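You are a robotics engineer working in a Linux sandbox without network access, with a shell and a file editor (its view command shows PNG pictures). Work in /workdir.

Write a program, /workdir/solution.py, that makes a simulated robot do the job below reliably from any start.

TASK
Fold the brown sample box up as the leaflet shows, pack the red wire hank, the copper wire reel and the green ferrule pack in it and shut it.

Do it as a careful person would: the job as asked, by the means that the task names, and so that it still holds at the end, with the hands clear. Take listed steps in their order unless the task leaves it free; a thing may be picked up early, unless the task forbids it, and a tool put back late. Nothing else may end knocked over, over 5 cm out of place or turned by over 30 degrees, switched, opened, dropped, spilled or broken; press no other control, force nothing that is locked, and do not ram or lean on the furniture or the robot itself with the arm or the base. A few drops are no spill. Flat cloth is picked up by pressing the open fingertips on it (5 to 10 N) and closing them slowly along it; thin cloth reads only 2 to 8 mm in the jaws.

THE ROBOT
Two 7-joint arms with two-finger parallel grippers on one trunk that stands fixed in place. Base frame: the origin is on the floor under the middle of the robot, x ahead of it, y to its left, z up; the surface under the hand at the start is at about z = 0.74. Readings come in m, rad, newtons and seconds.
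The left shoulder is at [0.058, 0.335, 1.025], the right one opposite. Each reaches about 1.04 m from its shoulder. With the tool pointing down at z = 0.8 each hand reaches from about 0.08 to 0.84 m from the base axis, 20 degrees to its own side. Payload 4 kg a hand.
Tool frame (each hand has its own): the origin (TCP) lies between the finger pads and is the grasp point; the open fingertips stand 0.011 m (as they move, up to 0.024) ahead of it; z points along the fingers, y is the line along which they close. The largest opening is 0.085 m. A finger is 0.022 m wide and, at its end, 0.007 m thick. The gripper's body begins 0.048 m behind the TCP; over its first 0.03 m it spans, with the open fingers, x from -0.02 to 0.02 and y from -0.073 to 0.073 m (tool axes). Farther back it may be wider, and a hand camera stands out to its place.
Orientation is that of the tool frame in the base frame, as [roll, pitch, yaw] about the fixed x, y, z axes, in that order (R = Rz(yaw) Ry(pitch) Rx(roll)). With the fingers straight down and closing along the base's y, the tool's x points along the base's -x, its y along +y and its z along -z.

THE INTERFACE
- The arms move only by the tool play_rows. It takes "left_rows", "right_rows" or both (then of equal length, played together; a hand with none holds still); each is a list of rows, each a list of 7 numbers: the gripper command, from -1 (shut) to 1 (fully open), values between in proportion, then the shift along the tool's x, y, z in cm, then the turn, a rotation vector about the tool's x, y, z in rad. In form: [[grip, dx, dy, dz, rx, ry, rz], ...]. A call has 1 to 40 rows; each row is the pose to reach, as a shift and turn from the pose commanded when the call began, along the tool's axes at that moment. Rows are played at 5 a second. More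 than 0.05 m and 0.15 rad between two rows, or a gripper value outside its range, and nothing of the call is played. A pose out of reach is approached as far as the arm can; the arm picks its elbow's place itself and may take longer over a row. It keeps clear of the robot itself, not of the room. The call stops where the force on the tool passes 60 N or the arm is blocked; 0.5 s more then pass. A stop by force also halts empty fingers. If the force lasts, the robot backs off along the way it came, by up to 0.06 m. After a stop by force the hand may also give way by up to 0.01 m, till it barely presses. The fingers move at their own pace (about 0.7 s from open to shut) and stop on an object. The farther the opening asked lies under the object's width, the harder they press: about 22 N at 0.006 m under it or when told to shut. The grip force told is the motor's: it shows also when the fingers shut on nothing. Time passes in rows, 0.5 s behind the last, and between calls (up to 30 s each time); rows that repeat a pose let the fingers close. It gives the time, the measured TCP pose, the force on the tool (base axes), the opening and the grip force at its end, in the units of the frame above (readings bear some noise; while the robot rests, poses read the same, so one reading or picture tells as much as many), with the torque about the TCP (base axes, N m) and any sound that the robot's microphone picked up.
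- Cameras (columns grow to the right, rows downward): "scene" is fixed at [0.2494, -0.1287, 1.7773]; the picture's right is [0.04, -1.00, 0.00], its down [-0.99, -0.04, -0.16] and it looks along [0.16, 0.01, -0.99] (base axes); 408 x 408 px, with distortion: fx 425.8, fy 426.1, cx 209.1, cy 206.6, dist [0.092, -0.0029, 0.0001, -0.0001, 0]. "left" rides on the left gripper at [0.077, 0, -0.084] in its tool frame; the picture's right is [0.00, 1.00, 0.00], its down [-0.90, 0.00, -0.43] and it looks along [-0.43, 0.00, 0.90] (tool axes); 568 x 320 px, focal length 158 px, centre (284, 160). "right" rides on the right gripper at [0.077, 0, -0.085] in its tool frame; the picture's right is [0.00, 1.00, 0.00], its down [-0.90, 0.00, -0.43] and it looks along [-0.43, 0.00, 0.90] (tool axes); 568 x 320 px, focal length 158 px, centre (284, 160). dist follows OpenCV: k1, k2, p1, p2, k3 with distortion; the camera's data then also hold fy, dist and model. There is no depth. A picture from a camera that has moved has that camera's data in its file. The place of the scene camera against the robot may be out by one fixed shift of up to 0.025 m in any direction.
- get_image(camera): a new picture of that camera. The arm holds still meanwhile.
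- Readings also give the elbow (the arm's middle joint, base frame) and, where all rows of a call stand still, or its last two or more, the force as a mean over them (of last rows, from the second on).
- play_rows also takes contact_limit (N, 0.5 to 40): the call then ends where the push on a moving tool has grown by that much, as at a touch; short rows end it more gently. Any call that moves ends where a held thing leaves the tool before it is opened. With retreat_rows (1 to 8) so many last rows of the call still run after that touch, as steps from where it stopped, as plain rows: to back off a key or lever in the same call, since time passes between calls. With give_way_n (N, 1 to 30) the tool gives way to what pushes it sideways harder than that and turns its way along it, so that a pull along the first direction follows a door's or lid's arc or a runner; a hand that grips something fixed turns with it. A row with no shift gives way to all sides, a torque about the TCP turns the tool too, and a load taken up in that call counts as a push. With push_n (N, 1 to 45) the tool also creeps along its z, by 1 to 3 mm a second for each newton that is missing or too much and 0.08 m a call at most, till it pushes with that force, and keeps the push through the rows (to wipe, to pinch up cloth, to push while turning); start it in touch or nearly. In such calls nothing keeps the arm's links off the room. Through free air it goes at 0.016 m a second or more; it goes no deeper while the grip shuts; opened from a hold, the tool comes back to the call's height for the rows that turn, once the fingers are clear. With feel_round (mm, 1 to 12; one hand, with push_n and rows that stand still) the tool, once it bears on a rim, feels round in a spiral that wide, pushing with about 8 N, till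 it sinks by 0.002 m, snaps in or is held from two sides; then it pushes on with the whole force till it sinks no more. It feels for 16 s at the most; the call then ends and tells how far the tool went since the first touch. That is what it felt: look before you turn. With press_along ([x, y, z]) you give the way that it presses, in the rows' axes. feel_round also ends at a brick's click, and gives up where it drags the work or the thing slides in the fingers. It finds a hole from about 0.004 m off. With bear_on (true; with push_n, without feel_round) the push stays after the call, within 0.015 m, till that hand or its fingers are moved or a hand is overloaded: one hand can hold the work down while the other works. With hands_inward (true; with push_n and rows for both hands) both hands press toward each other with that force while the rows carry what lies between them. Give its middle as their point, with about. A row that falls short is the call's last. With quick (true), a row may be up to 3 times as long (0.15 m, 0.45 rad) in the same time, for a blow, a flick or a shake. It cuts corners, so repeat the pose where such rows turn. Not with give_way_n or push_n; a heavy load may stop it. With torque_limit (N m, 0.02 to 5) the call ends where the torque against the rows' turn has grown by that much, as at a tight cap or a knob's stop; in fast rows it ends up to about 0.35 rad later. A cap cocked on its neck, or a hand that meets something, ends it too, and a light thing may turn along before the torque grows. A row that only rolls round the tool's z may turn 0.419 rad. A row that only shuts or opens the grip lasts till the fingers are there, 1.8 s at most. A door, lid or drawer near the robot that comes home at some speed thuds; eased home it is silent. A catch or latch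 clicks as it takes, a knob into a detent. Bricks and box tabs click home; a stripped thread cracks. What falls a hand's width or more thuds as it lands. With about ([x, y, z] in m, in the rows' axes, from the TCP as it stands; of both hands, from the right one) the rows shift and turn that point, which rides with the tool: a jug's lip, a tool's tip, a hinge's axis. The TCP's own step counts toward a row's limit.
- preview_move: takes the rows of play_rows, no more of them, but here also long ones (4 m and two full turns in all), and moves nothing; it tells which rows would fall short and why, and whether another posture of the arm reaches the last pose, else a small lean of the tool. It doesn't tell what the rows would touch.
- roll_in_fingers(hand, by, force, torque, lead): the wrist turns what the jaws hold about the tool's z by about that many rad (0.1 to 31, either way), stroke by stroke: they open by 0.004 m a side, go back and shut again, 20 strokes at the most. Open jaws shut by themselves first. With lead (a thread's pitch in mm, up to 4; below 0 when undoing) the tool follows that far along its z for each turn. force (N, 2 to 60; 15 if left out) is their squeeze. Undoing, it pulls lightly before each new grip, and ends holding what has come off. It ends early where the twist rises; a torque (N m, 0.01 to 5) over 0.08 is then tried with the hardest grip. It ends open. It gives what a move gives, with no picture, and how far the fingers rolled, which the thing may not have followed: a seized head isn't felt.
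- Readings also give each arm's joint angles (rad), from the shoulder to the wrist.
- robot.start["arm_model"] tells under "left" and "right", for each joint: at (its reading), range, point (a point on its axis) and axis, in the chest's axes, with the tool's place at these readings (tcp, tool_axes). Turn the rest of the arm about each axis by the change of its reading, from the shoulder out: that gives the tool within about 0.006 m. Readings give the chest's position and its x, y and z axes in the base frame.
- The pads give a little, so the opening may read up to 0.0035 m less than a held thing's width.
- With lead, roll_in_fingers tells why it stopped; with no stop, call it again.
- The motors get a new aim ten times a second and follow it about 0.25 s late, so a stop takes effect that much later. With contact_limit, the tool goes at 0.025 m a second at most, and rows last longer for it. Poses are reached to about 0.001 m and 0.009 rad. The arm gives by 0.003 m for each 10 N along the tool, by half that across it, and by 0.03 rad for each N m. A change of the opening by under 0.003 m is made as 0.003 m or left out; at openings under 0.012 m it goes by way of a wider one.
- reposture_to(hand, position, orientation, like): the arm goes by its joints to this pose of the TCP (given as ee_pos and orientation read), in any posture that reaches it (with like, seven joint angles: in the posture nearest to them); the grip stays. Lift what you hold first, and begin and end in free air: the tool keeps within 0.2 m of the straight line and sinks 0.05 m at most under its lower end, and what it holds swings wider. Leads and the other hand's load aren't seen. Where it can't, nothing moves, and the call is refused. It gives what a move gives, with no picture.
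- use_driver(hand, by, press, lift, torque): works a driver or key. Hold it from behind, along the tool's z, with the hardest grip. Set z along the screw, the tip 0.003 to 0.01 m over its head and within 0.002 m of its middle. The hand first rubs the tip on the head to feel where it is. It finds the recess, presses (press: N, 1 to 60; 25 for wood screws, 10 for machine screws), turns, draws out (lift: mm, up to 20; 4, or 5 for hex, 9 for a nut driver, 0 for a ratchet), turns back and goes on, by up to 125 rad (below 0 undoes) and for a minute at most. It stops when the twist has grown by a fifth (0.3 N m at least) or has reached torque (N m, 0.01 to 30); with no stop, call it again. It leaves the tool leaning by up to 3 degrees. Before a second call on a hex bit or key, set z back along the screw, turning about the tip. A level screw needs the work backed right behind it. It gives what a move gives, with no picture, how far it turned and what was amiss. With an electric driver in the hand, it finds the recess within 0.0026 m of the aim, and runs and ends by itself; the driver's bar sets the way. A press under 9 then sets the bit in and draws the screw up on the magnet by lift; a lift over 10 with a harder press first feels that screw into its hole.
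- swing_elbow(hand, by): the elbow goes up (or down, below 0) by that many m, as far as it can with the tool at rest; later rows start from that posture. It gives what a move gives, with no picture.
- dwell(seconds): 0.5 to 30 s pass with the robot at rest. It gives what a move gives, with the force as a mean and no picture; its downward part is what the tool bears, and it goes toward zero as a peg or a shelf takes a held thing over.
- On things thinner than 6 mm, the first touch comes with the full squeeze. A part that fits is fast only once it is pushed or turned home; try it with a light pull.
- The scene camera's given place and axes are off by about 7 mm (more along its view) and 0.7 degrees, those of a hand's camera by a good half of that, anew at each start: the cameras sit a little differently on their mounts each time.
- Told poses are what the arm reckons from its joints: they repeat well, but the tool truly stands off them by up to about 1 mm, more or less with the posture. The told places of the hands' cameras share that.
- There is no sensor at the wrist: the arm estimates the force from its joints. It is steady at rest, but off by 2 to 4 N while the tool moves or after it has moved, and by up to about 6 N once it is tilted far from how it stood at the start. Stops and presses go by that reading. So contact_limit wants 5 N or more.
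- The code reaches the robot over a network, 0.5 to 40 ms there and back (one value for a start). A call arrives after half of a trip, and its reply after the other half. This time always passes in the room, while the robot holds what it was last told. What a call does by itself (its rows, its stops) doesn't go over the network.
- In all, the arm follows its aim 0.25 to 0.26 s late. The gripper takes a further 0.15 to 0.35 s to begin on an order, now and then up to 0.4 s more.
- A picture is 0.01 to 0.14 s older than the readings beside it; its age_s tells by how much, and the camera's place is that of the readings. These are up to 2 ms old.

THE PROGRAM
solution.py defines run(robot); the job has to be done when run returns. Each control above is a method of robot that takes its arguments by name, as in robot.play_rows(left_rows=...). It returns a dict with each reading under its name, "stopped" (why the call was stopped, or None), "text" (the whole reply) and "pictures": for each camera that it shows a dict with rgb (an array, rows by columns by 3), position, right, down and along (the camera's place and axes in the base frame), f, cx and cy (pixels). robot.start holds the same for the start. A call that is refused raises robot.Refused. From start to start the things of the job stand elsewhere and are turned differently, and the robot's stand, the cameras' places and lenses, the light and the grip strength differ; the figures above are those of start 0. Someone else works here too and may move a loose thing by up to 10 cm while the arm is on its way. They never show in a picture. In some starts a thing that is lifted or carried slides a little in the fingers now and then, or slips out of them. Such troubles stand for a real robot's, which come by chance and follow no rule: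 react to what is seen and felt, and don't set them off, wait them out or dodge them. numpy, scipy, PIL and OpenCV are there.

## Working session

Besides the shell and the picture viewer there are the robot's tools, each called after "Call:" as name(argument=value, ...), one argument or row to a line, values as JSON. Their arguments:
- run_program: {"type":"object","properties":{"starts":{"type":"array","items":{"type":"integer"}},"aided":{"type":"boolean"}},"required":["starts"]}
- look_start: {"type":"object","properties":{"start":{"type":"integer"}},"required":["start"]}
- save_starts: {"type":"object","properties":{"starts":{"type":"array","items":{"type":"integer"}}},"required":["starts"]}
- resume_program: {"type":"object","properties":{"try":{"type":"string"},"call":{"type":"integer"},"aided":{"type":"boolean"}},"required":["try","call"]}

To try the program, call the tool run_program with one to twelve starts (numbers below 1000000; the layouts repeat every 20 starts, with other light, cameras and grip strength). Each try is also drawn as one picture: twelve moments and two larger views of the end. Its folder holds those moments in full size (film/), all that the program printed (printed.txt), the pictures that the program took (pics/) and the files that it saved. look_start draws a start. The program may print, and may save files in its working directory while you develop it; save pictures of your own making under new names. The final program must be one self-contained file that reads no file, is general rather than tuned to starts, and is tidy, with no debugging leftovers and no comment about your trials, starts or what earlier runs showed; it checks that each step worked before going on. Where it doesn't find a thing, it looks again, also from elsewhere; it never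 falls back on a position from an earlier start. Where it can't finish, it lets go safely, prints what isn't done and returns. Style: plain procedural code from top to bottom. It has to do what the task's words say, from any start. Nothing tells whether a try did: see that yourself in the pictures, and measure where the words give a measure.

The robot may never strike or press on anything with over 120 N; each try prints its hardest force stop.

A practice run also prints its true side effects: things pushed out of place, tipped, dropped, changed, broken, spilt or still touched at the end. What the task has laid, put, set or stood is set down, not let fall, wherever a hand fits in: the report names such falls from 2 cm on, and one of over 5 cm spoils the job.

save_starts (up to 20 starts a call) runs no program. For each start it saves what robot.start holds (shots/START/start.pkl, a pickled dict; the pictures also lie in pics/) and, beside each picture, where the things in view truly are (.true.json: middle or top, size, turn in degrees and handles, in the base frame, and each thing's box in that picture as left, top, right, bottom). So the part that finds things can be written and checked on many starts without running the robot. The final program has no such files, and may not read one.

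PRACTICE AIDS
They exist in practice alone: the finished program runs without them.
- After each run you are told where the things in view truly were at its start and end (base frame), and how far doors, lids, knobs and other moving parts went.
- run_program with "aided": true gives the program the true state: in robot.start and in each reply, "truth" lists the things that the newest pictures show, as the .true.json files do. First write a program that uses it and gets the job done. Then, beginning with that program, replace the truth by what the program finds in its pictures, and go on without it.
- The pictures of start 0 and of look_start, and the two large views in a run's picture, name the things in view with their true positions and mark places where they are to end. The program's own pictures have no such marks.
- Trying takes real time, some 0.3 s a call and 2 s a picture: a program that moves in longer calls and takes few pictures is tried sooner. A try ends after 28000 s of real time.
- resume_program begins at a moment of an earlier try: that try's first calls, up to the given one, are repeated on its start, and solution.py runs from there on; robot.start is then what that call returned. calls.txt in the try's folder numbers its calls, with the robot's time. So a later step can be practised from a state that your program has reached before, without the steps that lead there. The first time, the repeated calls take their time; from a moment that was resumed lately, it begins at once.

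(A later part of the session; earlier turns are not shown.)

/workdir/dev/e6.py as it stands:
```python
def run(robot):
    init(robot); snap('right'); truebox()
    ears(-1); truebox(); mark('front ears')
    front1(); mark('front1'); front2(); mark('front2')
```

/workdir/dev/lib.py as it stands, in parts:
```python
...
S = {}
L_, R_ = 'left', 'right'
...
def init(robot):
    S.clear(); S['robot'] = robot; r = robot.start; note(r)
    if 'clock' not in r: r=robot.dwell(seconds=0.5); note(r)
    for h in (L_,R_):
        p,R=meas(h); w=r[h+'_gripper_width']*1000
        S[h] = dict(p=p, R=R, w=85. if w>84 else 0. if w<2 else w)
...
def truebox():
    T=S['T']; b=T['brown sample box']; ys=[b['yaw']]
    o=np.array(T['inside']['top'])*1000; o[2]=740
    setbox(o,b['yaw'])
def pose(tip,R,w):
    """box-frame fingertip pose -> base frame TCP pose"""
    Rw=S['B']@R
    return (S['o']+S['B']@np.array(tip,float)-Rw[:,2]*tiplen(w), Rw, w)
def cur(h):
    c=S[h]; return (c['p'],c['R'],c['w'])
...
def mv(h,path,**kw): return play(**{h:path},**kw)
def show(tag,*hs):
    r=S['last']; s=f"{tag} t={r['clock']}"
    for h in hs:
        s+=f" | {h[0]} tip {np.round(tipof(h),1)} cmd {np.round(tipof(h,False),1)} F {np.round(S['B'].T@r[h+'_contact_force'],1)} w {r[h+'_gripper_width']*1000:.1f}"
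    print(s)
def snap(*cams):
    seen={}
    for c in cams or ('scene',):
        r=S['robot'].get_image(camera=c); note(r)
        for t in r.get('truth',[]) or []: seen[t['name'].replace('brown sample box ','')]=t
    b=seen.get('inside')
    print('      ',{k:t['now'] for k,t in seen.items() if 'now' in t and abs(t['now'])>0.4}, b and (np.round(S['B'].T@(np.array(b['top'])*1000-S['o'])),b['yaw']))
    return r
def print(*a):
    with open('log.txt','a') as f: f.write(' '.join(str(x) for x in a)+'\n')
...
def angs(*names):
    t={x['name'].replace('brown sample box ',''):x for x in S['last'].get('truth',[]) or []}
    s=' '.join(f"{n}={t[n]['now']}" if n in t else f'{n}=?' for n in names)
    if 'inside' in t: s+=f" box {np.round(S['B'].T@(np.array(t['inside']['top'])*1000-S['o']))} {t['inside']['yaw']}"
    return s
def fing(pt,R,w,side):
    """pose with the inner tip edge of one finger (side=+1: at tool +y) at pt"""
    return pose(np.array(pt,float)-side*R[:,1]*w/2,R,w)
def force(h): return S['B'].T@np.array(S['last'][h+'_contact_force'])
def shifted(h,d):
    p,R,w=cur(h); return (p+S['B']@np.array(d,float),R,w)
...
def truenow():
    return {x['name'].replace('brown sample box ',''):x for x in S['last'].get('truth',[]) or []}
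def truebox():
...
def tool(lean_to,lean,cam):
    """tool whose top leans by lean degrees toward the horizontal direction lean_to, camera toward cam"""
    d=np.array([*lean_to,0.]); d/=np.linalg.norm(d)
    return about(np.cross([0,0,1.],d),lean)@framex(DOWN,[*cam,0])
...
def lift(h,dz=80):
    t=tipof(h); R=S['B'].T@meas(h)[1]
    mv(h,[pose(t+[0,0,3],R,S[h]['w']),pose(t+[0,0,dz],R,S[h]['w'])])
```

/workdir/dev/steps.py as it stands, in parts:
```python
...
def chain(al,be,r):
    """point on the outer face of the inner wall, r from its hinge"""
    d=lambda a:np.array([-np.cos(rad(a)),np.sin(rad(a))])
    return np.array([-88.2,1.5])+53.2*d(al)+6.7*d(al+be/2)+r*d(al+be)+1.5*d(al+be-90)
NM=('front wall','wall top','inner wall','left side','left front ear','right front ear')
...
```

Call:
resume_program(
  try="runs/017_start2",
  call=75,
  aided=true,
)

```text
start 2: the program crashed; ended at 147 s after 1 calls; force stops 0; side effects: none; picture: runs/018_start2/film.png
truly, at the start (base frame, m): brown sample box middle [0.397, -0.123, 0.741], turned 167.0 degrees; red wire hank middle [0.341, 0.248, 0.749], turned -125.0 degrees; brown sample box inside top [0.396, -0.125, 0.743], turned 167.0 degrees; copper wire reel middle [0.562, 0.245, 0.75], turned -82.0 degrees; green ferrule pack middle [0.432, 0.335, 0.75], turned 104.0 degrees; brown sample box left side middle [0.502, -0.147, 0.741], turned to -0.0 degrees (shut 90.0, open 0.0); brown sample box front wall middle [0.422, -0.013, 0.741], turned to -0.0 degrees (shut 90.0, open 0.0); brown sample box left front ear middle [0.527, -0.038, 0.741], turned to -0.0 degrees (shut 90.0, open 0.0); brown sample box wall top middle [0.428, 0.016, 0.741], turned to -0.0 degrees (shut 90.0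, open 0.0); brown sample box inner wall middle [0.435, 0.045, 0.741], turned to -0.0 degrees (shut 90.0, open 0.0); brown sample box right side middle [0.291, -0.099, 0.741], turned to -0.0 degrees (shut 90.0, open 0.0); brown sample box back wall middle [0.371, -0.234, 0.741], turned to -0.0 degrees (shut 90.0, open 0.0); brown sample box right front ear middle [0.316, 0.011, 0.741], turned to -0.0 degrees (shut 90.0, open 0.0); brown sample box left back ear middle [0.477, -0.257, 0.741], turned to 0.0 degrees (shut 90.0, open 0.0); brown sample box right back ear middle [0.266, -0.209, 0.741], turned to 0.0 degrees (shut 90.0, open 0.0); leaflet middle [0.767, -0.045, 0.873], turned -90.0 degrees
truly, at the end (base frame, m): brown sample box middle [0.427, -0.062, 0.741], turned 177.0 degrees; red wire hank middle [0.341, 0.248, 0.749], turned -125.0 degrees; brown sample box inside top [0.426, -0.063, 0.743], turned 177.0 degrees; copper wire reel middle [0.562, 0.245, 0.75], turned -82.0 degrees; green ferrule pack middle [0.432, 0.335, 0.75], turned 104.0 degrees; brown sample box left back ear middle [0.486, -0.148, 0.777], turned to 90.4 degrees (shut 90.0, open 0.0); brown sample box back wall middle [0.421, -0.175, 0.741], turned to 0.0 degrees (shut 90.0, open 0.0); brown sample box left side middle [0.517, -0.066, 0.766], turned to 69.1 degrees (shut 90.0, open 0.0); brown sample box right back ear middle [0.358, -0.141, 0.777], turned to 91.5 degrees (shut 90.0, open 0.0); brown sample box right side middle [0.335, -0.057, 0.766], turned to 68.2 degrees (shut 90.0, open 0.0); brown sample box front wall middle [0.432, 0.052, 0.742], turned to 0.1 degrees (shut 90.0, open 0.0); brown sample box left front ear middle [0.523, 0.046, 0.766], turned to -0.0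 degrees (shut 90.0, open 0.0); brown sample box right front ear middle [0.341, 0.056, 0.766], turned to 0.0 degrees (shut 90.0, open 0.0); brown sample box wall top middle [0.434, 0.081, 0.742], turned to 0.8 degrees (shut 90.0, open 0.0); brown sample box lid middle [0.415, -0.283, 0.741], turned to -0.0 degrees (shut 90.0, open 0.0); brown sample box left lid wing middle [0.512, -0.291, 0.742], turned to 0.0 degrees (shut 90.0, open 0.0)
truly, parts that move: brown sample box left side turns from 90 (shut) to 0 (open) degrees: -0 at the start, -0 to 132.4 on the way, 69.1 at the end; brown sample box front wall turns from 90 (shut) to 0 (open) degrees: -0 at the start, -0.1 to 0.1 on the way, 0.1 at the end; brown sample box left front ear turns from 90 (shut) to 0 (open) degrees: -0 at the start, -0 to -0 on the way, -0 at the end; brown sample box wall top turns from 90 (shut) to 0 (open) degrees: -0 at the start, -0 to 0.9 on the way, 0.8 at the end; brown sample box inner wall turns from 90 (shut) to 0 (open) degrees: -0 at the start, -0 to -0 on the way, -0 at the end; brown sample box right side turns from 90 (shut) to 0 (open) degrees: -0 at the start, -0 to 131.6 on the way, 68.2 at the end; brown sample box back wall turns from 90 (shut) to 0 (open) degrees: -0 at the start, -0 to 0.1 on the way, 0 at the end; brown sample box right front ear turns from 90 (shut) to 0 (open) degrees: -0 at the start, -0 to 0.1 on the way, 0 at the end
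Traceback (most recent call last):
  File "solution.py", line 252, in run
    init(robot); snap('right'); truebox()
                 ~~~~^^^^^^^^^
  File "solution.py", line 106, in snap
    print('      ',{k:t['now'] for k,t in seen.items() if 'now' in t and abs(t['now'])>0.4}, b and (np.round(S['B'].T@(np.array(b['top'])*1000-S['o'])),b['yaw']))
                                                                                                             ~^^^^^
KeyError: 'B'
```

```bash
cd /workdir; ./lg | sed 's/front wall/fw/;s/wall top/wt/;s/inner wall/iw/;s/left /L/g;s/right /R/g;s/front ear/fe/g;s/back ear/be/g'; ./pv -5:
```

```text
/workdir/runs/018_start2
/workdir/runs/018_start2 ['097_right.png']
```

View /workdir/v.png

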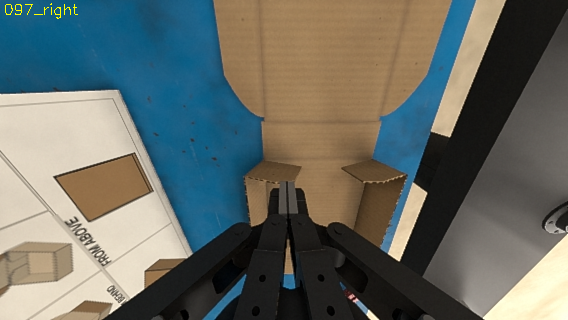

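```bash
cd /workdir; sed -i "s/init(robot); snap('right'); truebox()/init(robot); truebox()/" dev/e6.py; cat dev/lib.py dev/steps.py dev/e6.py > solution.py; cat > lg <<'E'
#!/bin/bash
d=$(ls -d /workdir/runs/* | tail -${1:-1} | head -1); echo $d; find $d -name log.txt | xargs cat | grep -v 'TEXT \["stopped in row .*as was asked' | sed 's/  */ /g;s/front wall/fw/g;s/wall top/wt/g;s/inner wall/iw/g;s/left /L/g;s/right /R/g;s/front ear/fe/g;s/back ear/be/g;s/back wall/bw/g;s/lid wing/wing/g;s/lid flap/flap/g'
for t in $(find $d -name log.txt | xargs grep '^=====' | awk '{print $NF}'); do grep " $t s " $d/calls.txt | tail -1; done
E
```

```text
(no output)
```

Call:
resume_program(
  try="runs/017_start2",
  call=75,
  aided=true,
)

```text
start 2: the program ran to its end; ended at 237 s after 57 calls; force stops 0; side effects: none; picture: runs/019_start2/film.png
truly, at the start (base frame, m): brown sample box middle [0.397, -0.123, 0.741], turned 167.0 degrees; red wire hank middle [0.341, 0.248, 0.749], turned -125.0 degrees; brown sample box inside top [0.396, -0.125, 0.743], turned 167.0 degrees; copper wire reel middle [0.562, 0.245, 0.75], turned -82.0 degrees; green ferrule pack middle [0.432, 0.335, 0.75], turned 104.0 degrees; brown sample box left side middle [0.502, -0.147, 0.741], turned to -0.0 degrees (shut 90.0, open 0.0); brown sample box front wall middle [0.422, -0.013, 0.741], turned to -0.0 degrees (shut 90.0, open 0.0); brown sample box left front ear middle [0.527, -0.038, 0.741], turned to -0.0 degrees (shut 90.0, open 0.0); brown sample box wall top middle [0.428, 0.016, 0.741], turned to -0.0 degrees (shut 90.0, open 0.0); brown sample box inner wall middle [0.435, 0.045, 0.741], turned to -0.0 degrees (shut 90.0, open 0.0); brown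 sample box right side middle [0.291, -0.099, 0.741], turned to -0.0 degrees (shut 90.0, open 0.0); brown sample box back wall middle [0.371, -0.234, 0.741], turned to -0.0 degrees (shut 90.0, open 0.0); brown sample box right front ear middle [0.316, 0.011, 0.741], turned to -0.0 degrees (shut 90.0, open 0.0); brown sample box left back ear middle [0.477, -0.257, 0.741], turned to 0.0 degrees (shut 90.0, open 0.0); brown sample box right back ear middle [0.266, -0.209, 0.741], turned to 0.0 degrees (shut 90.0, open 0.0); leaflet middle [0.767, -0.045, 0.873], turned -90.0 degrees
truly, at the end (base frame, m): brown sample box middle [0.427, -0.061, 0.741], turned 177.0 degrees; red wire hank middle [0.341, 0.248, 0.749], turned -125.0 degrees; brown sample box inside top [0.427, -0.062, 0.743], turned 177.0 degrees; copper wire reel middle [0.562, 0.245, 0.75], turned -82.0 degrees; green ferrule pack middle [0.432, 0.335, 0.75], turned 104.0 degrees; brown sample box right front ear middle [0.368, 0.025, 0.776], turned to 91.5 degrees (shut 90.0, open 0.0); brown sample box left front ear middle [0.494, 0.018, 0.777], turned to 92.3 degrees (shut 90.0, open 0.0); brown sample box right back ear middle [0.36, -0.14, 0.776], turned to 91.5 degrees (shut 90.0, open 0.0); brown sample box left back ear middle [0.486, -0.147, 0.777], turned to 90.4 degrees (shut 90.0, open 0.0); brown sample box front wall middle [0.433, 0.052, 0.742], turned to 0.0 degrees (shut 90.0, open 0.0); brown sample box wall top middle [0.434, 0.082, 0.742], turned to 6.9 degrees (shut 90.0, open 0.0); brown sample box right side middle [0.336, -0.056, 0.767], turned to 70.1 degrees (shut 90.0, open 0.0); brown sample box left side middle [0.517, -0.065, 0.767], turned to 69.7 degrees (shut 90.0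, open 0.0); brown sample box inner wall middle [0.435, 0.11, 0.751], turned to 13.4 degrees (shut 90.0, open 0.0); brown sample box back wall middle [0.421, -0.174, 0.742], turned to 0.2 degrees (shut 90.0, open 0.0); brown sample box lid middle [0.416, -0.282, 0.742], turned to -0.2 degrees (shut 90.0, open 0.0)
truly, parts that move: brown sample box left side turns from 90 (shut) to 0 (open) degrees: -0 at the start, -0 to 70.1 on the way, 69.7 at the end; brown sample box front wall turns from 90 (shut) to 0 (open) degrees: -0 at the start, -0.1 to 4.4 on the way, 0 at the end; brown sample box left front ear turns from 90 (shut) to 0 (open) degrees: -0 at the start, -0 to 156.3 on the way, 92.3 at the end; brown sample box wall top turns from 90 (shut) to 0 (open) degrees: -0 at the start, -0 to 23.1 on the way, 6.9 at the end; brown sample box inner wall turns from 90 (shut) to 0 (open) degrees: -0 at the start, -0 to 35.9 on the way, 13.4 at the end; brown sample box right side turns from 90 (shut) to 0 (open) degrees: -0 at the start, -0 to 70.3 on the way, 70.1 at the end; brown sample box back wall turns from 90 (shut) to 0 (open) degrees: -0 at the start, -0 to 0.3 on the way, 0.2 at the end; brown sample box right front ear turns from 90 (shut) to 0 (open) degrees: -0 at the start, -0 to 154.9 on the way, 91.5 at the end
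```

```bash
cd /workdir; ./lg; ./pv -5:
```

```text
/workdir/runs/019_start2
box [426.4 -63.2] 176.93 6
pressed box [ 0. -0. 3.] 177.0 t=154.4 | r tip [-0.4 29.9 5. ] cmd [ 2. 29.7 -2.5] F [ 1.5 0.6 14.7] w 0.0
held Rside=70.1 Rfe=154.6 box [ 0. -0. 3.] 177.0
rest Rside=70.1 Rfe=91.6 box [ 0. -0. 3.] 177.0
held Lside=69.7 Lfe=155.8 box [ 0. -0. 3.] 177.0
rest Lside=69.7 Lfe=92.4 box [ 0. -0. 3.] 177.0
 {'Rbe': 91.5, 'Lbe': 90.4, 'Rside': 70.1, 'Lside': 69.7, 'Lfe': 92.4, 'Rfe': 91.6, 'wt': 0.8} (array([ 0., -0., 3.]), 177.0)
box [426.4 -63.1] 176.93 6
 q l [ 0.4 0.4 -0.1 1.4 -0.8 0.5 -2.1] [ 1. 0.9 0.3 2.1 -0.2 1.1 -1.4]
 q r [ 0.4 0.4 -0. 1.8 -0.6 0.4 -1.8] [ 0.6 0.7 0.3 2.1 -0.2 0.9 -1.4]
===== fes t 190.4
pressed box [-1. -0. 3.] 177.0 t=202.1 | r tip [-0.1 20.4 5.2] cmd [ 3.4 22.8 -11.2] F [ 3. -0. 33.7] w 0.0
push fw=-0.0 wt=0.8 iw=-0.0 box [-1. -0. 3.] 177.0 t=203.9 | l tip [ -0.1 -167.8 1.7] cmd [ -0. -161.4 0.5] F [-1.1 -9.3 1.4] w 61.2
top fw=-0.1 wt=23.1 iw=35.9 box [-1. -0. 3.] 177.0 t=207.7 | l tip [ -0.1 -143.2 46.5] cmd [ -0. -138.2 44.2] F [ 0.3 -8.9 4.8] w 61.2
out fw=0.1 wt=8.3 iw=14.5 box [-1. -0. 3.] 177.0
 q l [ 0.3 0.5 -0.2 1.5 -0.2 0.5 -1.9] [ 0.8 0.7 0.3 1.9 0.1 1. -0.5]
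 q r [ 0.3 0.4 -0.1 2. -0.7 0.3 -1.6] [ 0.5 0.7 0.1 2.1 -0.5 0.7 -1.3]
===== front1 t 211.5
(8, 32) fw=4.4 wt=14.5 iw=23.4 Lside=69.7 Lfe=92.3 Rfe=91.6 box [-1. -0. 3.] 177.0 t=214.6 | l tip [ 0.8 -229.2 30.1] cmd [ 0. -227.8 30.6] F [ 0.3 -2. -2.7] w 70.0
(30, 35) fw=-0.0 wt=6.9 iw=13.4 Lside=69.7 Lfe=92.3 Rfe=91.6 box [-1. -0. 3.] 177.0 t=216.7 | l tip [ -0.6 -203.4 65. ] cmd [ 0. -202.8 65.7] F [ 0.3 0.5 -2.3] w 69.6
(50, 40) fw=-0.0 wt=6.9 iw=13.4 Lside=69.7 Lfe=92.3 Rfe=91.6 box [-1. -0. 3.] 177.0 t=218.1 | l tip [ 0.2 -168.1 87.8] cmd [ -0. -167.7 88.5] F [-0.5 -1.2 -2. ] w 69.6
(70, 50) fw=-0.0 wt=6.9 iw=13.4 Lside=69.7 Lfe=92.3 Rfe=91.6 box [-1. -0. 3.] 177.0 t=219.4 | l tip [ 0.3 -129.1 92.1] cmd [ 0. -128.6 93.6] F [-0.2 -0.3 -1.6] w 69.6
(85, 65) fw=-0.0 wt=6.9 iw=13.4 Lside=69.7 Lfe=92.3 Rfe=91.6 box [-1. -0. 3.] 177.0 t=220.7 | l tip [ 0.2 -97.6 81.5] cmd [ 0. -97.4 81.7] F [-0.1 0.2 -1.7] w 69.6
(90, 80) fw=-0.0 wt=6.9 iw=13.4 Lside=69.7 Lfe=92.3 Rfe=91.6 box [-1. -0. 3.] 177.0 t=222.1 | l tip [ 0.5 -86.7 67.3] cmd [ -0. -86.3 68.3] F [-0.6 -0.4 -1.2] w 69.6
(90, 95) fw=-0.0 wt=6.9 iw=13.4 Lside=69.7 Lfe=92.3 Rfe=91.6 box [-1. -0. 3.] 177.0 t=223.4 | l tip [ 0.4 -79.1 56.4] cmd [ 0. -78.3 57.2] F [-0.7 -0.2 -1.3] w 69.6
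(90, 110) fw=-0.0 wt=6.9 iw=13.4 Lside=69.7 Lfe=92.3 Rfe=91.6 box [-1. -0. 3.] 177.0 t=224.9 | l tip [ 1.2 -80. 45.3] cmd [ 0. -79.6 46.3] F [-1. -0.3 -1.6] w 69.6
(90, 125) fw=-0.0 wt=6.9 iw=13.4 Lside=69.7 Lfe=92.3 Rfe=91.6 box [-1. -0. 3.] 177.0 t=226.2 | l tip [ 0. -84.2 35.2] cmd [ 0. -83.6 36.1] F [-0.9 -0.1 -1.9] w 70.0
 {'Rfe': 91.6, 'Lfe': 92.3, 'wt': 6.9, 'Rbe': 91.5, 'Lbe': 90.4, 'Rside': 70.1, 'Lside': 69.7, 'iw': 13.4} (array([-1., -0., 3.]), 177.0)
135 fw=-0.0 wt=6.9 iw=13.4 Lside=69.7 Lfe=92.3 Rfe=91.6 box [-1. -0. 3.] 177.0 t=227.4 | l tip [ 0.7 -71.8 29.2] cmd [ 0. -71.2 30. ] F [-0.5 0.1 -1.7] w 36.8
150 fw=-0.0 wt=6.9 iw=13.4 Lside=69.7 Lfe=92.3 Rfe=91.6 box [-1. -0. 3.] 177.0 t=228.6 | l tip [ 0.8 -75.4 21.7] cmd [ 0. -75.1 22.5] F [-1.9 0.1 -1.4] w 29.6
165 fw=-0.0 wt=6.9 iw=13.4 Lside=69.7 Lfe=92.3 Rfe=91.6 box [-1. -0. 3.] 177.0 t=229.7 | l tip [ 0.3 -80.4 16.9] cmd [ 0. -79.7 17.3] F [-0.3 -0.1 -1.3] w 19.6
175 fw=-0.0 wt=6.9 iw=13.4 Lside=69.7 Lfe=92.3 Rfe=91.6 box [-1. -1. 3.] 177.0 t=230.8 | l tip [ 0.4 -83.9 14.6] cmd [ -0. -83.1 15.3] F [-0.5 -0.7 -1.3] w 12.8
180 fw=-0.0 wt=6.9 iw=13.4 Lside=69.7 Lfe=92.3 Rfe=91.6 box [-1. -1. 3.] 177.0 t=232.0 | l tip [ 0.6 -85. 14.1] cmd [ 0. -84.8 14.7] F [-0.8 -1.1 -1.4] w 9.6
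pinch fw=-0.0 wt=6.9 iw=13.4 Lside=69.7 Lfe=92.3 Rfe=91.6 box [-1. -1. 3.] 177.0 t=233.6 | l tip [ 0.5 -85.4 14. ] cmd [ 0. -84.8 14.7] F [-0.6 -1.1 -0.8] w 5.6
 {'Rfe': 91.6, 'Lfe': 92.3, 'wt': 6.9, 'Rbe': 91.5, 'Lbe': 90.4, 'iw': 13.4, 'Rside': 70.1, 'Lside': 69.7} (array([-1., -1., 3.]), 177.0)
open fw=-0.0 wt=6.9 iw=13.4 Lside=69.7 Lfe=92.3 Rfe=91.6 box [-1. -1. 3.] 177.0 t=234.8 | l tip [ 0.4 -85.7 14. ] cmd [ 0. -85. 14.7] F [-0.6 -1.1 -1.7] w 40.4
 {'Rfe': 91.5, 'Lfe': 92.3, 'Rbe': 91.5, 'Lbe': 90.4, 'wt': 6.9, 'Rside': 70.1, 'Lside': 69.7, 'iw': 13.4} (array([-1., -1., 3.]), 177.0)
 q l [ 0.3 0.6 -0.2 1.6 0.1 0.5 -0.7] [ 0.6 0.8 -0.1 2. 0.1 0.9 -0.4]
 q r [ 0.3 0.4 -0.1 2. -0.7 0.3 -1.6] [ 0.5 0.7 0.1 2.1 -0.5 0.7 -1.3]
===== front2 t 237.3
95 190.4 s play_rows
109 211.5 s play_rows
131 237.3 s get_image
/workdir/runs/019_start2 ['120_left.png', '149_left.png', '157_left.png', '161_left.png', '162_scene.png']
```

View /workdir/v.png

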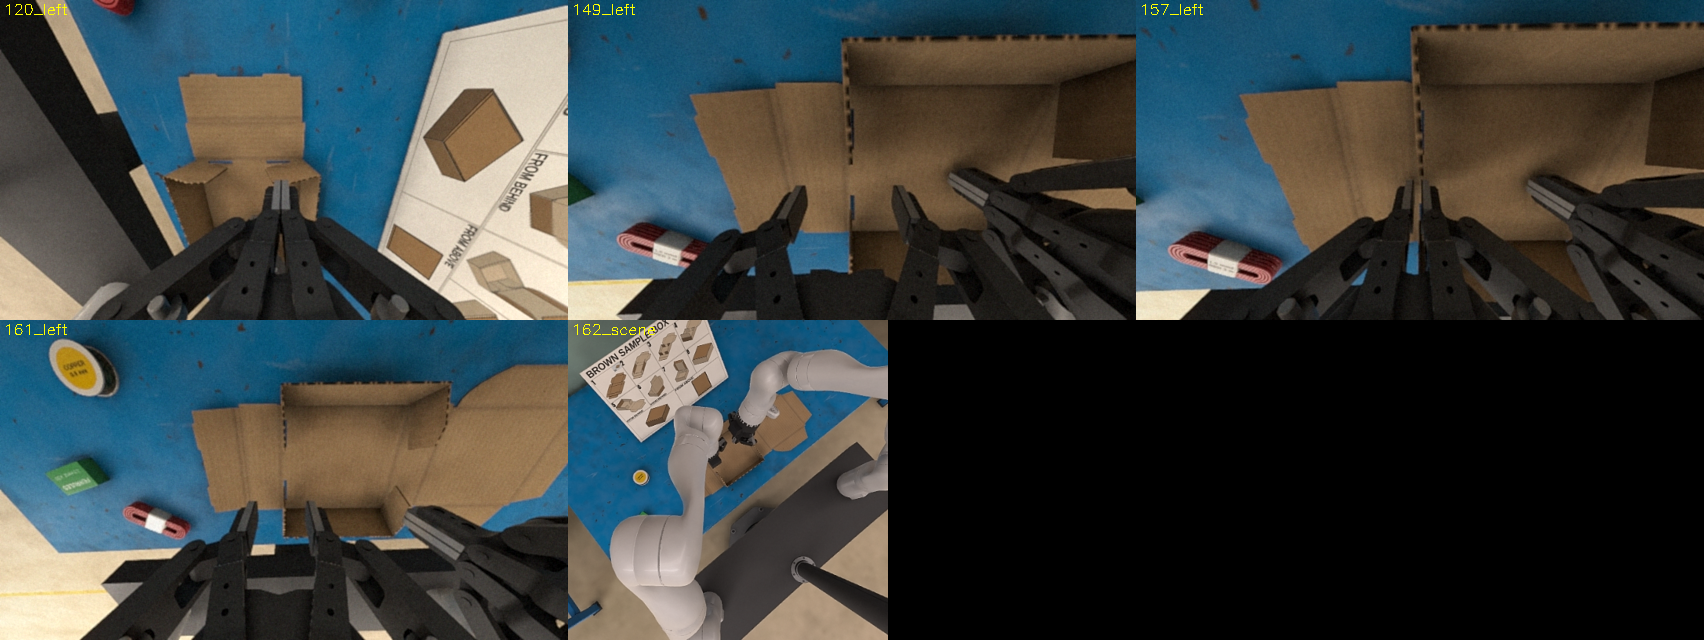

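```bash
cd /workdir; cat > dev/e7.py <<'E'
def short(*n):
    t=truenow(); return ' '.join(str(t[k]['now']) if k in t else '?' for k in n)
def run(robot):
    init(robot); truebox(); W=70
    R=tool((0,-1),0,(-1,0)); sd=np.sign(R[1,1])
    def A(al,be,r=38,w=W):
        v,z=chain(al,be,r); ab=al+be
        if ab<88: v,z=chain(al,be,51); z-=17
        return fing([0,v-6.5*np.clip((185-ab)/10,0,1),z],R,w,sd)
    mv(L_,[fing([0,-215,70],R,60,sd),fing([0,-215,70],R,W,sd),fing([0,-215,4],R,W,sd)])
    a0=np.array([0,23.])
    for a in ((2,32),(6,38),(12,44),(20,48),(30,52),(40,56),(50,60),(60,64),(70,68),(80,72),(88,80),(90,90),(90,100),(90,110),(90,125)):
        mv(L_,[A(*x) for x in np.linspace(a0,a,3)[1:]]); print(a,short(*NM),force(L_).round(1)); a0=np.array(a)
        if a[0] in (12,40,70): snap('left')
    snap('left')
    for be in (135,150,165,175,180):
        v,z=chain(90,be,38); w=v+89.7
        mv(L_,[fing([0,v,z],R,w,sd)]*3); print(be,short(*NM),force(L_).round(1),S['last']['left_gripper_width'])
    mv(L_,[fing([0,v-2,z],R,w-4,sd)]*3); show(f'pinch '+angs(*NM),L_)
    snap('left'); mv(L_,[pose([0,-85,z],R,40)]*3); show(f'open '+angs(*NM),L_); mv(L_,pose([0,-85,120],R,40)); lift(R_,120); snap('left')
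E
cat dev/lib.py dev/steps.py dev/e7.py > solution.py
```

```text
(no output)
```

Call:
resume_program(
  try="runs/019_start2",
  call=109,
  aided=true,
)

```text
start 2: the program ran to its end; ended at 244 s after 31 calls; force stops 0; side effects: none; picture: runs/020_start2/film.png
truly, at the start (base frame, m): brown sample box middle [0.397, -0.123, 0.741], turned 167.0 degrees; red wire hank middle [0.341, 0.248, 0.749], turned -125.0 degrees; brown sample box inside top [0.396, -0.125, 0.743], turned 167.0 degrees; copper wire reel middle [0.562, 0.245, 0.75], turned -82.0 degrees; green ferrule pack middle [0.432, 0.335, 0.75], turned 104.0 degrees; brown sample box left side middle [0.502, -0.147, 0.741], turned to -0.0 degrees (shut 90.0, open 0.0); brown sample box front wall middle [0.422, -0.013, 0.741], turned to -0.0 degrees (shut 90.0, open 0.0); brown sample box left front ear middle [0.527, -0.038, 0.741], turned to -0.0 degrees (shut 90.0, open 0.0); brown sample box wall top middle [0.428, 0.016, 0.741], turned to -0.0 degrees (shut 90.0, open 0.0); brown sample box inner wall middle [0.435, 0.045, 0.741], turned to -0.0 degrees (shut 90.0, open 0.0); brown sample box right side middle [0.291, -0.099, 0.741], turned to -0.0 degrees (shut 90.0, open 0.0); brown sample box back wall middle [0.371, -0.234, 0.741], turned to -0.0 degrees (shut 90.0, open 0.0); brown sample box right front ear middle [0.316, 0.011, 0.741], turned to -0.0 degrees (shut 90.0, open 0.0); brown sample box left back ear middle [0.477, -0.257, 0.741], turned to 0.0 degrees (shut 90.0, open 0.0); brown sample box right back ear middle [0.266, -0.209, 0.741], turned to 0.0 degrees (shut 90.0, open 0.0); leaflet middle [0.767, -0.045, 0.873], turned -90.0 degrees
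truly, at the end (base frame, m): brown sample box middle [0.427, -0.06, 0.741], turned 177.0 degrees; red wire hank middle [0.341, 0.248, 0.749], turned -125.0 degrees; brown sample box inside top [0.426, -0.062, 0.743], turned 177.0 degrees; copper wire reel middle [0.562, 0.245, 0.75], turned -82.0 degrees; green ferrule pack middle [0.432, 0.335, 0.75], turned 104.0 degrees; brown sample box inner wall middle [0.432, 0.053, 0.814], turned to 45.1 degrees (shut 90.0, open 0.0); brown sample box wall top middle [0.432, 0.06, 0.787], turned to 11.5 degrees (shut 90.0, open 0.0); brown sample box front wall middle [0.431, 0.043, 0.763], turned to 52.4 degrees (shut 90.0, open 0.0); brown sample box left front ear middle [0.49, 0.02, 0.774], turned to 91.3 degrees (shut 90.0, open 0.0); brown sample box right front ear middle [0.371, 0.025, 0.774], turned to 90.2 degrees (shut 90.0, open 0.0); brown sample box right back ear middle [0.363, -0.14, 0.774], turned to 91.4 degrees (shut 90.0, open 0.0); brown sample box left back ear middle [0.482, -0.146, 0.774], turned to 90.3 degrees (shut 90.0, open 0.0); brown sample box right side middle [0.339, -0.056, 0.767], turned to 75.9 degrees (shut 90.0, open 0.0); brown sample box left side middle [0.515, -0.064, 0.767], turned to 75.6 degrees (shut 90.0, open 0.0); brown sample box back wall middle [0.421, -0.173, 0.742], turned to 0.3 degrees (shut 90.0, open 0.0); brown sample box lid middle [0.417, -0.281, 0.742], turned to -0.3 degrees (shut 90.0, open 0.0)
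truly, parts that move: brown sample box left side turns from 90 (shut) to 0 (open) degrees: -0 at the start, -0 to 75.6 on the way, 75.6 at the end; brown sample box front wall turns from 90 (shut) to 0 (open) degrees: -0 at the start, -0.1 to 95.8 on the way, 52.4 at the end; brown sample box left front ear turns from 90 (shut) to 0 (open) degrees: -0 at the start, -0 to 156.3 on the way, 91.3 at the end; brown sample box wall top turns from 90 (shut) to 0 (open) degrees: -0 at the start, -0 to 25.3 on the way, 11.5 at the end; brown sample box inner wall turns from 90 (shut) to 0 (open) degrees: -0 at the start, -0 to 80.3 on the way, 45.1 at the end; brown sample box right side turns from 90 (shut) to 0 (open) degrees: -0 at the start, -0 to 75.9 on the way, 75.9 at the end; brown sample box back wall turns from 90 (shut) to 0 (open) degrees: -0 at the start, -0 to 0.3 on the way, 0.3 at the end; brown sample box right front ear turns from 90 (shut) to 0 (open) degrees: -0 at the start, -0 to 154.9 on the way, 90.2 at the end
```

```bash
cd /workdir; ./lg | grep -v '^ {'; ./pv -6:
```

```text
/workdir/runs/020_start2
box [426.6 -62.9] 177.1 6
(2, 32) -0.0 12.7 21.4 69.7 92.3 91.6 [-0.8 -4. -1.7]
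(6, 38) 3.7 15.5 25.0 69.7 92.3 91.6 [-0.2 -3.5 -0.6]
(12, 44) 8.6 19.3 30.1 69.7 92.3 91.6 [ 0.8 -2.8 -1.6]
(20, 48) 15.8 22.5 34.2 69.7 92.3 91.6 [-1.2 -3.3 -1.2]
(30, 52) 26.5 25.3 36.3 69.7 92.3 91.6 [ 0.3 -4. -0.6]
(40, 56) 42.3 23.7 33.5 69.7 92.3 91.6 [ 0.7 -2.6 -0.6]
(50, 60) 54.6 23.2 32.6 69.7 92.3 91.6 [-0.8 -1. 0.7]
(60, 64) 65.8 23.1 32.4 69.7 92.3 91.6 [ 0.2 -0.8 0.3]
(70, 68) 77.1 22.8 32.2 69.7 92.3 91.6 [-0.4 -2.1 1.4]
(80, 72) 88.8 22.2 31.8 70.0 96.9 96.6 [-0.5 -0.7 2.1]
(88, 80) 95.8 25.1 36.0 72.1 111.1 110.9 [-1.1 -1. 3.7]
(90, 90) 95.6 25.3 39.9 72.6 112.0 111.9 [-0.9 0.7 4.3]
(90, 100) 95.5 25.3 41.1 72.9 112.1 111.9 [0.1 1.2 3.9]
(90, 110) 95.1 24.9 39.9 73.0 110.2 110.1 [-0.7 1.2 3.3]
(90, 125) 93.6 24.8 40.6 73.2 106.9 106.8 [-1.5 -0.2 3.4]
135 89.2 16.1 61.4 72.6 103.1 102.3 [ 0. -4.3 7.1] 0.0472
150 88.7 15.4 62.7 72.6 102.3 101.6 [ 2.6 -3.1 18.8] 0.0468
165 87.6 12.1 68.2 72.7 100.4 99.7 [ 1.8 0.9 21.2] 0.0472
175 86.5 11.3 71.0 73.1 99.2 98.3 [ 1.7 2.7 22. ] 0.0476
180 84.6 11.1 73.4 73.4 96.8 96.0 [ 1.6 2.6 21.1] 0.048
pinch fw=80.9 wt=10.9 iw=79.4 Lside=75.2 Lfe=92.8 Rfe=91.8 box [-0. -1. 3.] 177.0 t=239.7 | l tip [ -1.9 -82.1 30.7] cmd [ -0. -84.8 16.7] F [ 1. -1.9 20.4] w 47.2
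open fw=81.6 wt=10.7 iw=80.3 Lside=75.5 Lfe=93.9 Rfe=92.9 box [-0. -1. 3.] 177.0 t=240.9 | l tip [ -1.7 -81.3 29.2] cmd [ 0. -85. 16.7] F [ 1.3 -0.9 20.5] w 47.6
 TEXT ['stopped in row 3 (Lhand): the held thing Lthe tool; the commanded pose is now the measured one']
/workdir/runs/020_start2 ['143_left.png', '147_left.png', '152_left.png', '159_left.png', '167_left.png', '171_left.png']
```

View /workdir/v.png

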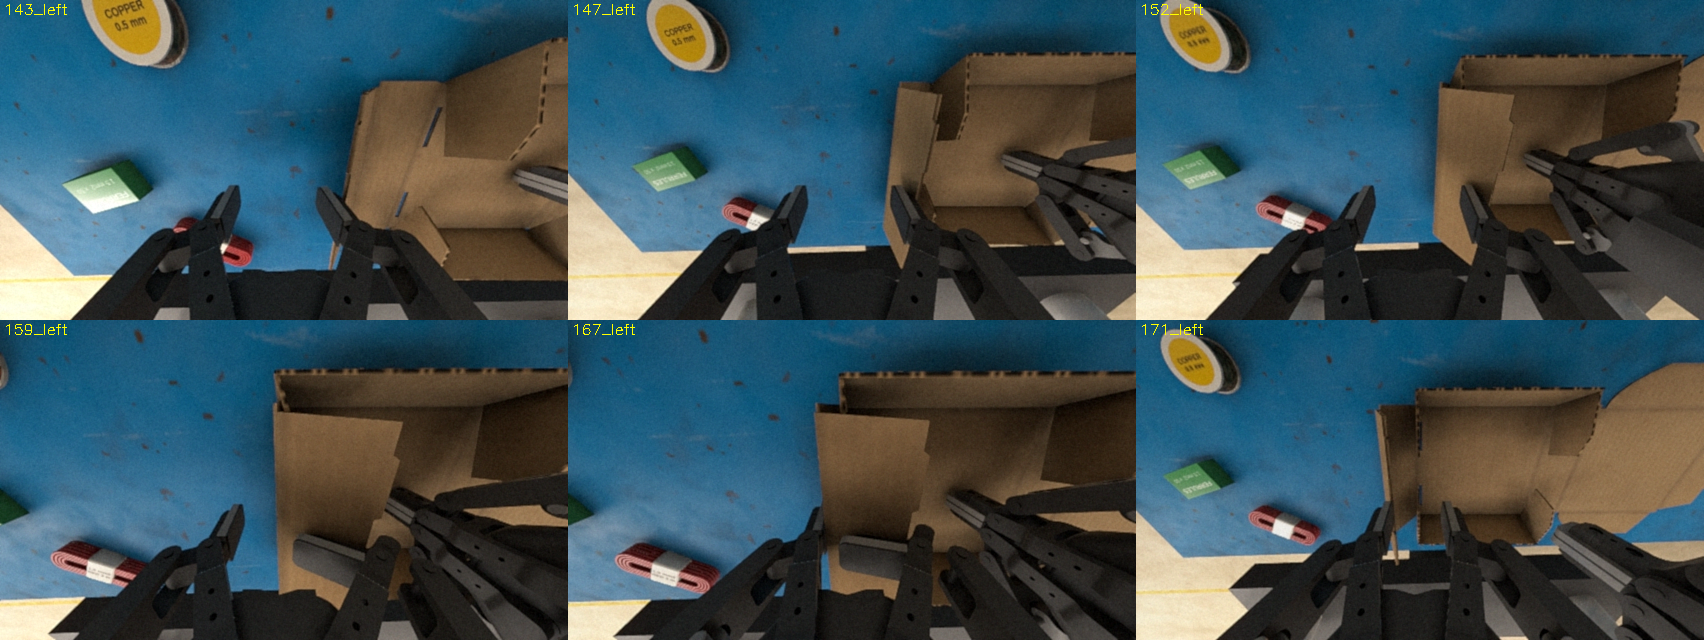

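```bash
cd /workdir; cat >> dev/steps.py <<'E'
def short(*n):
    t=truenow(); return ' '.join(str(t[k]['now']) if k in t else '?' for k in n)
def rollpose(al,be,r,push=0):
    ab=al+be
    R=tool((0,1),np.interp(ab,[195,250],[0,12]),(0,-1)); x=-R[:,0]
    if ab<88: v,z=chain(al,be,51); z-=np.interp(ab,[40,88],[17,9]); c=1
    elif ab<180: v,z=chain(al,be,r); c=1
    else: v,z=chain(al,be,r); c=-1
    return pose(np.array([0,v-push,z])-c*11*x,R,0)
E
cat > dev/e7.py <<'E'
def run(robot):
    init(robot); truebox()
    R=tool((0,-1),0,(0,-1))
    mv(L_,[pose([0,-240,70],S['B'].T@cur(L_)[1],60),pose([0,-220,70],R,0),pose([0,-220,70],R,0),pose([0,-220,4],R,0)])
    mv(L_,rollpose(0,23,0))
    for a in ((2,32,0),(6,38,0),(12,44,0),(20,48,0),(30,52,0),(42,55,42),(54,58,42),(66,60,42),(76,64,43),(84,72,44),(86,82,45),(87,92,46),(87,100,26),(88,110,29),(88,120,32),(89,130,35),(90,140,37),(90,150,38),(90,160,38),(90,170,38),(90,180,38),(90,180,38,4),(90,180,38,8),(90,180,38,12)):
        mv(L_,[rollpose(*a)]*2,step=10); print(a,short(*NM),force(L_).round(1))
        if a[1] in (92,120,150,180) and len(a)==3: snap('left')
    snap('left'); mv(L_,[shifted(L_,[0,25,0]),shifted(L_,[0,25,110])]); print(angs(*NM)); lift(R_,120); snap('left')
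E
cat dev/lib.py dev/steps.py dev/e7.py > solution.py
```

```text
(no output)
```

Call:
resume_program(
  try="runs/019_start2",
  call=109,
  aided=true,
)

```text
start 2: the program ran to its end; ended at 251 s after 34 calls; force stops 9, the hardest at 74 N; side effects: none; picture: runs/021_start2/film.png
truly, at the start (base frame, m): brown sample box middle [0.397, -0.123, 0.741], turned 167.0 degrees; red wire hank middle [0.341, 0.248, 0.749], turned -125.0 degrees; brown sample box inside top [0.396, -0.125, 0.743], turned 167.0 degrees; copper wire reel middle [0.562, 0.245, 0.75], turned -82.0 degrees; green ferrule pack middle [0.432, 0.335, 0.75], turned 104.0 degrees; brown sample box left side middle [0.502, -0.147, 0.741], turned to -0.0 degrees (shut 90.0, open 0.0); brown sample box front wall middle [0.422, -0.013, 0.741], turned to -0.0 degrees (shut 90.0, open 0.0); brown sample box left front ear middle [0.527, -0.038, 0.741], turned to -0.0 degrees (shut 90.0, open 0.0); brown sample box wall top middle [0.428, 0.016, 0.741], turned to -0.0 degrees (shut 90.0, open 0.0); brown sample box inner wall middle [0.435, 0.045, 0.741], turned to -0.0 degrees (shut 90.0, open 0.0); brown sample box right side middle [0.291, -0.099, 0.741], turned to -0.0 degrees (shut 90.0, open 0.0); brown sample box back wall middle [0.371, -0.234, 0.741], turned to -0.0 degrees (shut 90.0, open 0.0); brown sample box right front ear middle [0.316, 0.011, 0.741], turned to -0.0 degrees (shut 90.0, open 0.0); brown sample box left back ear middle [0.477, -0.257, 0.741], turned to 0.0 degrees (shut 90.0, open 0.0); brown sample box right back ear middle [0.266, -0.209, 0.741], turned to 0.0 degrees (shut 90.0, open 0.0); leaflet middle [0.767, -0.045, 0.873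], turned -90.0 degrees
truly, at the end (base frame, m): brown sample box middle [0.43, -0.07, 0.741], turned 177.0 degrees; red wire hank middle [0.341, 0.248, 0.749], turned -125.0 degrees; brown sample box inside top [0.43, -0.072, 0.743], turned 177.0 degrees; copper wire reel middle [0.562, 0.245, 0.75], turned -82.0 degrees; green ferrule pack middle [0.432, 0.335, 0.75], turned 104.0 degrees; brown sample box right back ear middle [0.366, -0.149, 0.774], turned to 91.3 degrees (shut 90.0, open 0.0); brown sample box left back ear middle [0.485, -0.157, 0.775], turned to 90.2 degrees (shut 90.0, open 0.0); brown sample box right side middle [0.342, -0.065, 0.767], turned to 75.7 degrees (shut 90.0, open 0.0); brown sample box back wall middle [0.424, -0.183, 0.741], turned to -0.0 degrees (shut 90.0, open 0.0); brown sample box inner wall middle [0.437, 0.042, 0.819], turned to 27.2 degrees (shut 90.0, open 0.0); brown sample box left side middle [0.518, -0.075, 0.767], turned to 75.2 degrees (shut 90.0, open 0.0); brown sample box left front ear middle [0.495, 0.008, 0.775], turned to 92.5 degrees (shut 90.0, open 0.0); brown sample box right front ear middle [0.375, 0.016, 0.774], turned to 91.7 degrees (shut 90.0, open 0.0); brown sample box front wall middle [0.436, 0.03, 0.764], turned to 57.9 degrees (shut 90.0, open 0.0); brown sample box lid middle [0.417, -0.291, 0.741], turned to 0.0 degrees (shut 90.0, open 0.0); brown sample box right lid wing middle [0.32, -0.289, 0.742], turned to 0.1 degrees (shut 90.0, open 0.0)
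truly, parts that move: brown sample box left side turns from 90 (shut) to 0 (open) degrees: -0 at the start, -0 to 75.4 on the way, 75.2 at the end; brown sample box front wall turns from 90 (shut) to 0 (open) degrees: -0 at the start, -0 to 101.6 on the way, 57.9 at the end; brown sample box left front ear turns from 90 (shut) to 0 (open) degrees: -0 at the start, -0 to 138.5 on the way, 92.5 at the end; brown sample box wall top turns from 90 (shut) to 0 (open) degrees: -0 at the start, -0 to 32.9 on the way, 14.7 at the end; brown sample box inner wall turns from 90 (shut) to 0 (open) degrees: -0 at the start, -0 to 52.8 on the way, 27.2 at the end; brown sample box right side turns from 90 (shut) to 0 (open) degrees: -0 at the start, -0 to 75.7 on the way, 75.7 at the end; brown sample box back wall turns from 90 (shut) to 0 (open) degrees: -0 at the start, -0 to 0.3 on the way, -0 at the end; brown sample box right front ear turns from 90 (shut) to 0 (open) degrees: -0 at the start, -0 to 140.8 on the way, 91.7 at the end
```

```bash
cd /workdir; ./lg | grep -v '^ {'; ./pv -6:
```

```text
/workdir/runs/021_start2
box [426.6 -62.9] 177.1 6
(2, 32, 0) 2.6 11.4 19.0 69.7 92.3 91.6 [-0.3 -1.6 -2. ]
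(6, 38, 0) 6.8 13.9 22.2 69.7 92.3 91.6 [-0.6 -1.6 -2. ]
(12, 44, 0) 13.2 16.7 25.4 69.7 92.3 91.6 [-0.4 -2.4 -2.7]
(20, 48, 0) 21.7 18.2 27.5 69.7 92.3 91.6 [ 0.8 -1.5 -2.6]
(30, 52, 0) 33.7 18.2 27.8 69.7 92.3 91.6 [ 0.6 -2.5 -1.8]
(42, 55, 42) 47.3 18.1 27.1 69.7 92.3 91.6 [-1.3 -2. -1.4]
(54, 58, 42) 61.2 17.9 26.9 69.7 92.3 91.6 [-0.4 -2.2 -0.9]
(66, 60, 42) 74.8 17.5 26.3 69.7 92.3 91.6 [-1.5 -1.8 0.4]
(76, 64, 43) 88.1 16.8 25.5 69.7 92.7 92.6 [-0.2 -1.1 0.2]
(84, 72, 44) 96.5 20.8 29.6 70.4 110.5 110.4 [-1.2 -3.5 -0.1]
(86, 82, 45) 99.4 26.2 34.6 69.1 123.8 125.0 [ 0.8 -2.6 1.2]
(87, 92, 46) 100.9 28.5 37.0 70.0 128.3 132.3 [ 2.8 -7.1 10.1]
(87, 100, 26) 101.2 29.2 38.3 70.7 130.3 132.8 [ 4.5 -10.7 15.5]
(88, 110, 29) 101.4 29.8 39.5 71.3 132.4 134.2 [ 7. -15.6 26.2]
(88, 120, 32) 101.6 30.1 40.8 71.8 134.4 136.0 [ 9.4 -18.3 37.9]
 TEXT ['stopped in row 2 (Lhand): the force on the tool passed its limit at 61 N (the readings are from after the stop); the commanded pose is now the mea']
(89, 130, 35) 100.7 31.1 40.1 70.9 135.6 133.7 [-0.4 -0.3 3.8]
 TEXT ['stopped in row 5 (Lhand): the force on the tool passed its limit at 70 N (the readings are from after the stop); the commanded pose is now the mea']
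(90, 140, 37) 101.2 32.9 39.6 72.0 137.1 140.8 [ 0.9 -2.5 5.8]
 TEXT ['stopped in row 6 (Lhand): the force on the tool passed its limit at 74 N (the readings are from after the stop); the commanded pose is now the mea']
(90, 150, 38) 100.9 31.9 41.5 71.9 138.2 136.6 [-0.7 -0.5 4.6]
 TEXT ['stopped in row 5 (Lhand): the force on the tool passed its limit at 70 N (the readings are from after the stop); the commanded pose is now the mea']
(90, 160, 38) 100.8 32.2 43.1 73.0 138.5 139.4 [-0.9 -2.5 5. ]
 TEXT ['stopped in row 6 (Lhand): the force on the tool passed its limit at 71 N (the readings are from after the stop); the commanded pose is now the mea']
(90, 170, 38) 100.0 29.7 46.3 73.2 135.9 135.8 [ 0.3 -2.6 6.4]
 TEXT ['stopped in row 6 (Lhand): the force on the tool passed its limit at 69 N (the readings are from after the stop); the commanded pose is now the mea']
(90, 180, 38) 99.6 28.7 47.8 73.6 133.8 136.3 [ 0.4 -2.6 7.3]
 TEXT ['stopped in row 6 (Lhand): the force on the tool passed its limit at 68 N (the readings are from after the stop); the commanded pose is now the mea']
(90, 180, 38, 4) 98.9 27.7 49.2 73.7 131.8 131.5 [ 0.2 -4.2 7.5]
 TEXT ['stopped in row 7 (Lhand): the force on the tool passed its limit at 67 N (the readings are from after the stop); the commanded pose is now the mea']
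(90, 180, 38, 8) 98.0 27.4 50.7 74.6 128.7 128.3 [ 1.5 -4.6 7.5]
 TEXT ['stopped in row 7 (Lhand): the force on the tool passed its limit at 69 N (the readings are from after the stop); the commanded pose is now the mea']
(90, 180, 38, 12) 97.1 26.8 52.8 75.4 125.9 125.2 [ 2.6 -4.1 7.1]
 TEXT ['Lhand out of reach, approached as far as the arm can: row 2 (row 2: the arm would meet the other arm; short by 0.017 m and 0.0 rad)']
fw=92.6 wt=23.4 iw=41.9 Lside=75.2 Lfe=101.7 Rfe=101.1 box [-4. 9. 3.] 177.0
 TEXT ['stopped in row 4 (Rhand): the arm was blocked (hand on the other arm); the commanded pose is now the measured one']
/workdir/runs/021_start2 ['155_left.png', '160_left.png', '164_left.png', '168_left.png', '173_left.png', '176_left.png']
```

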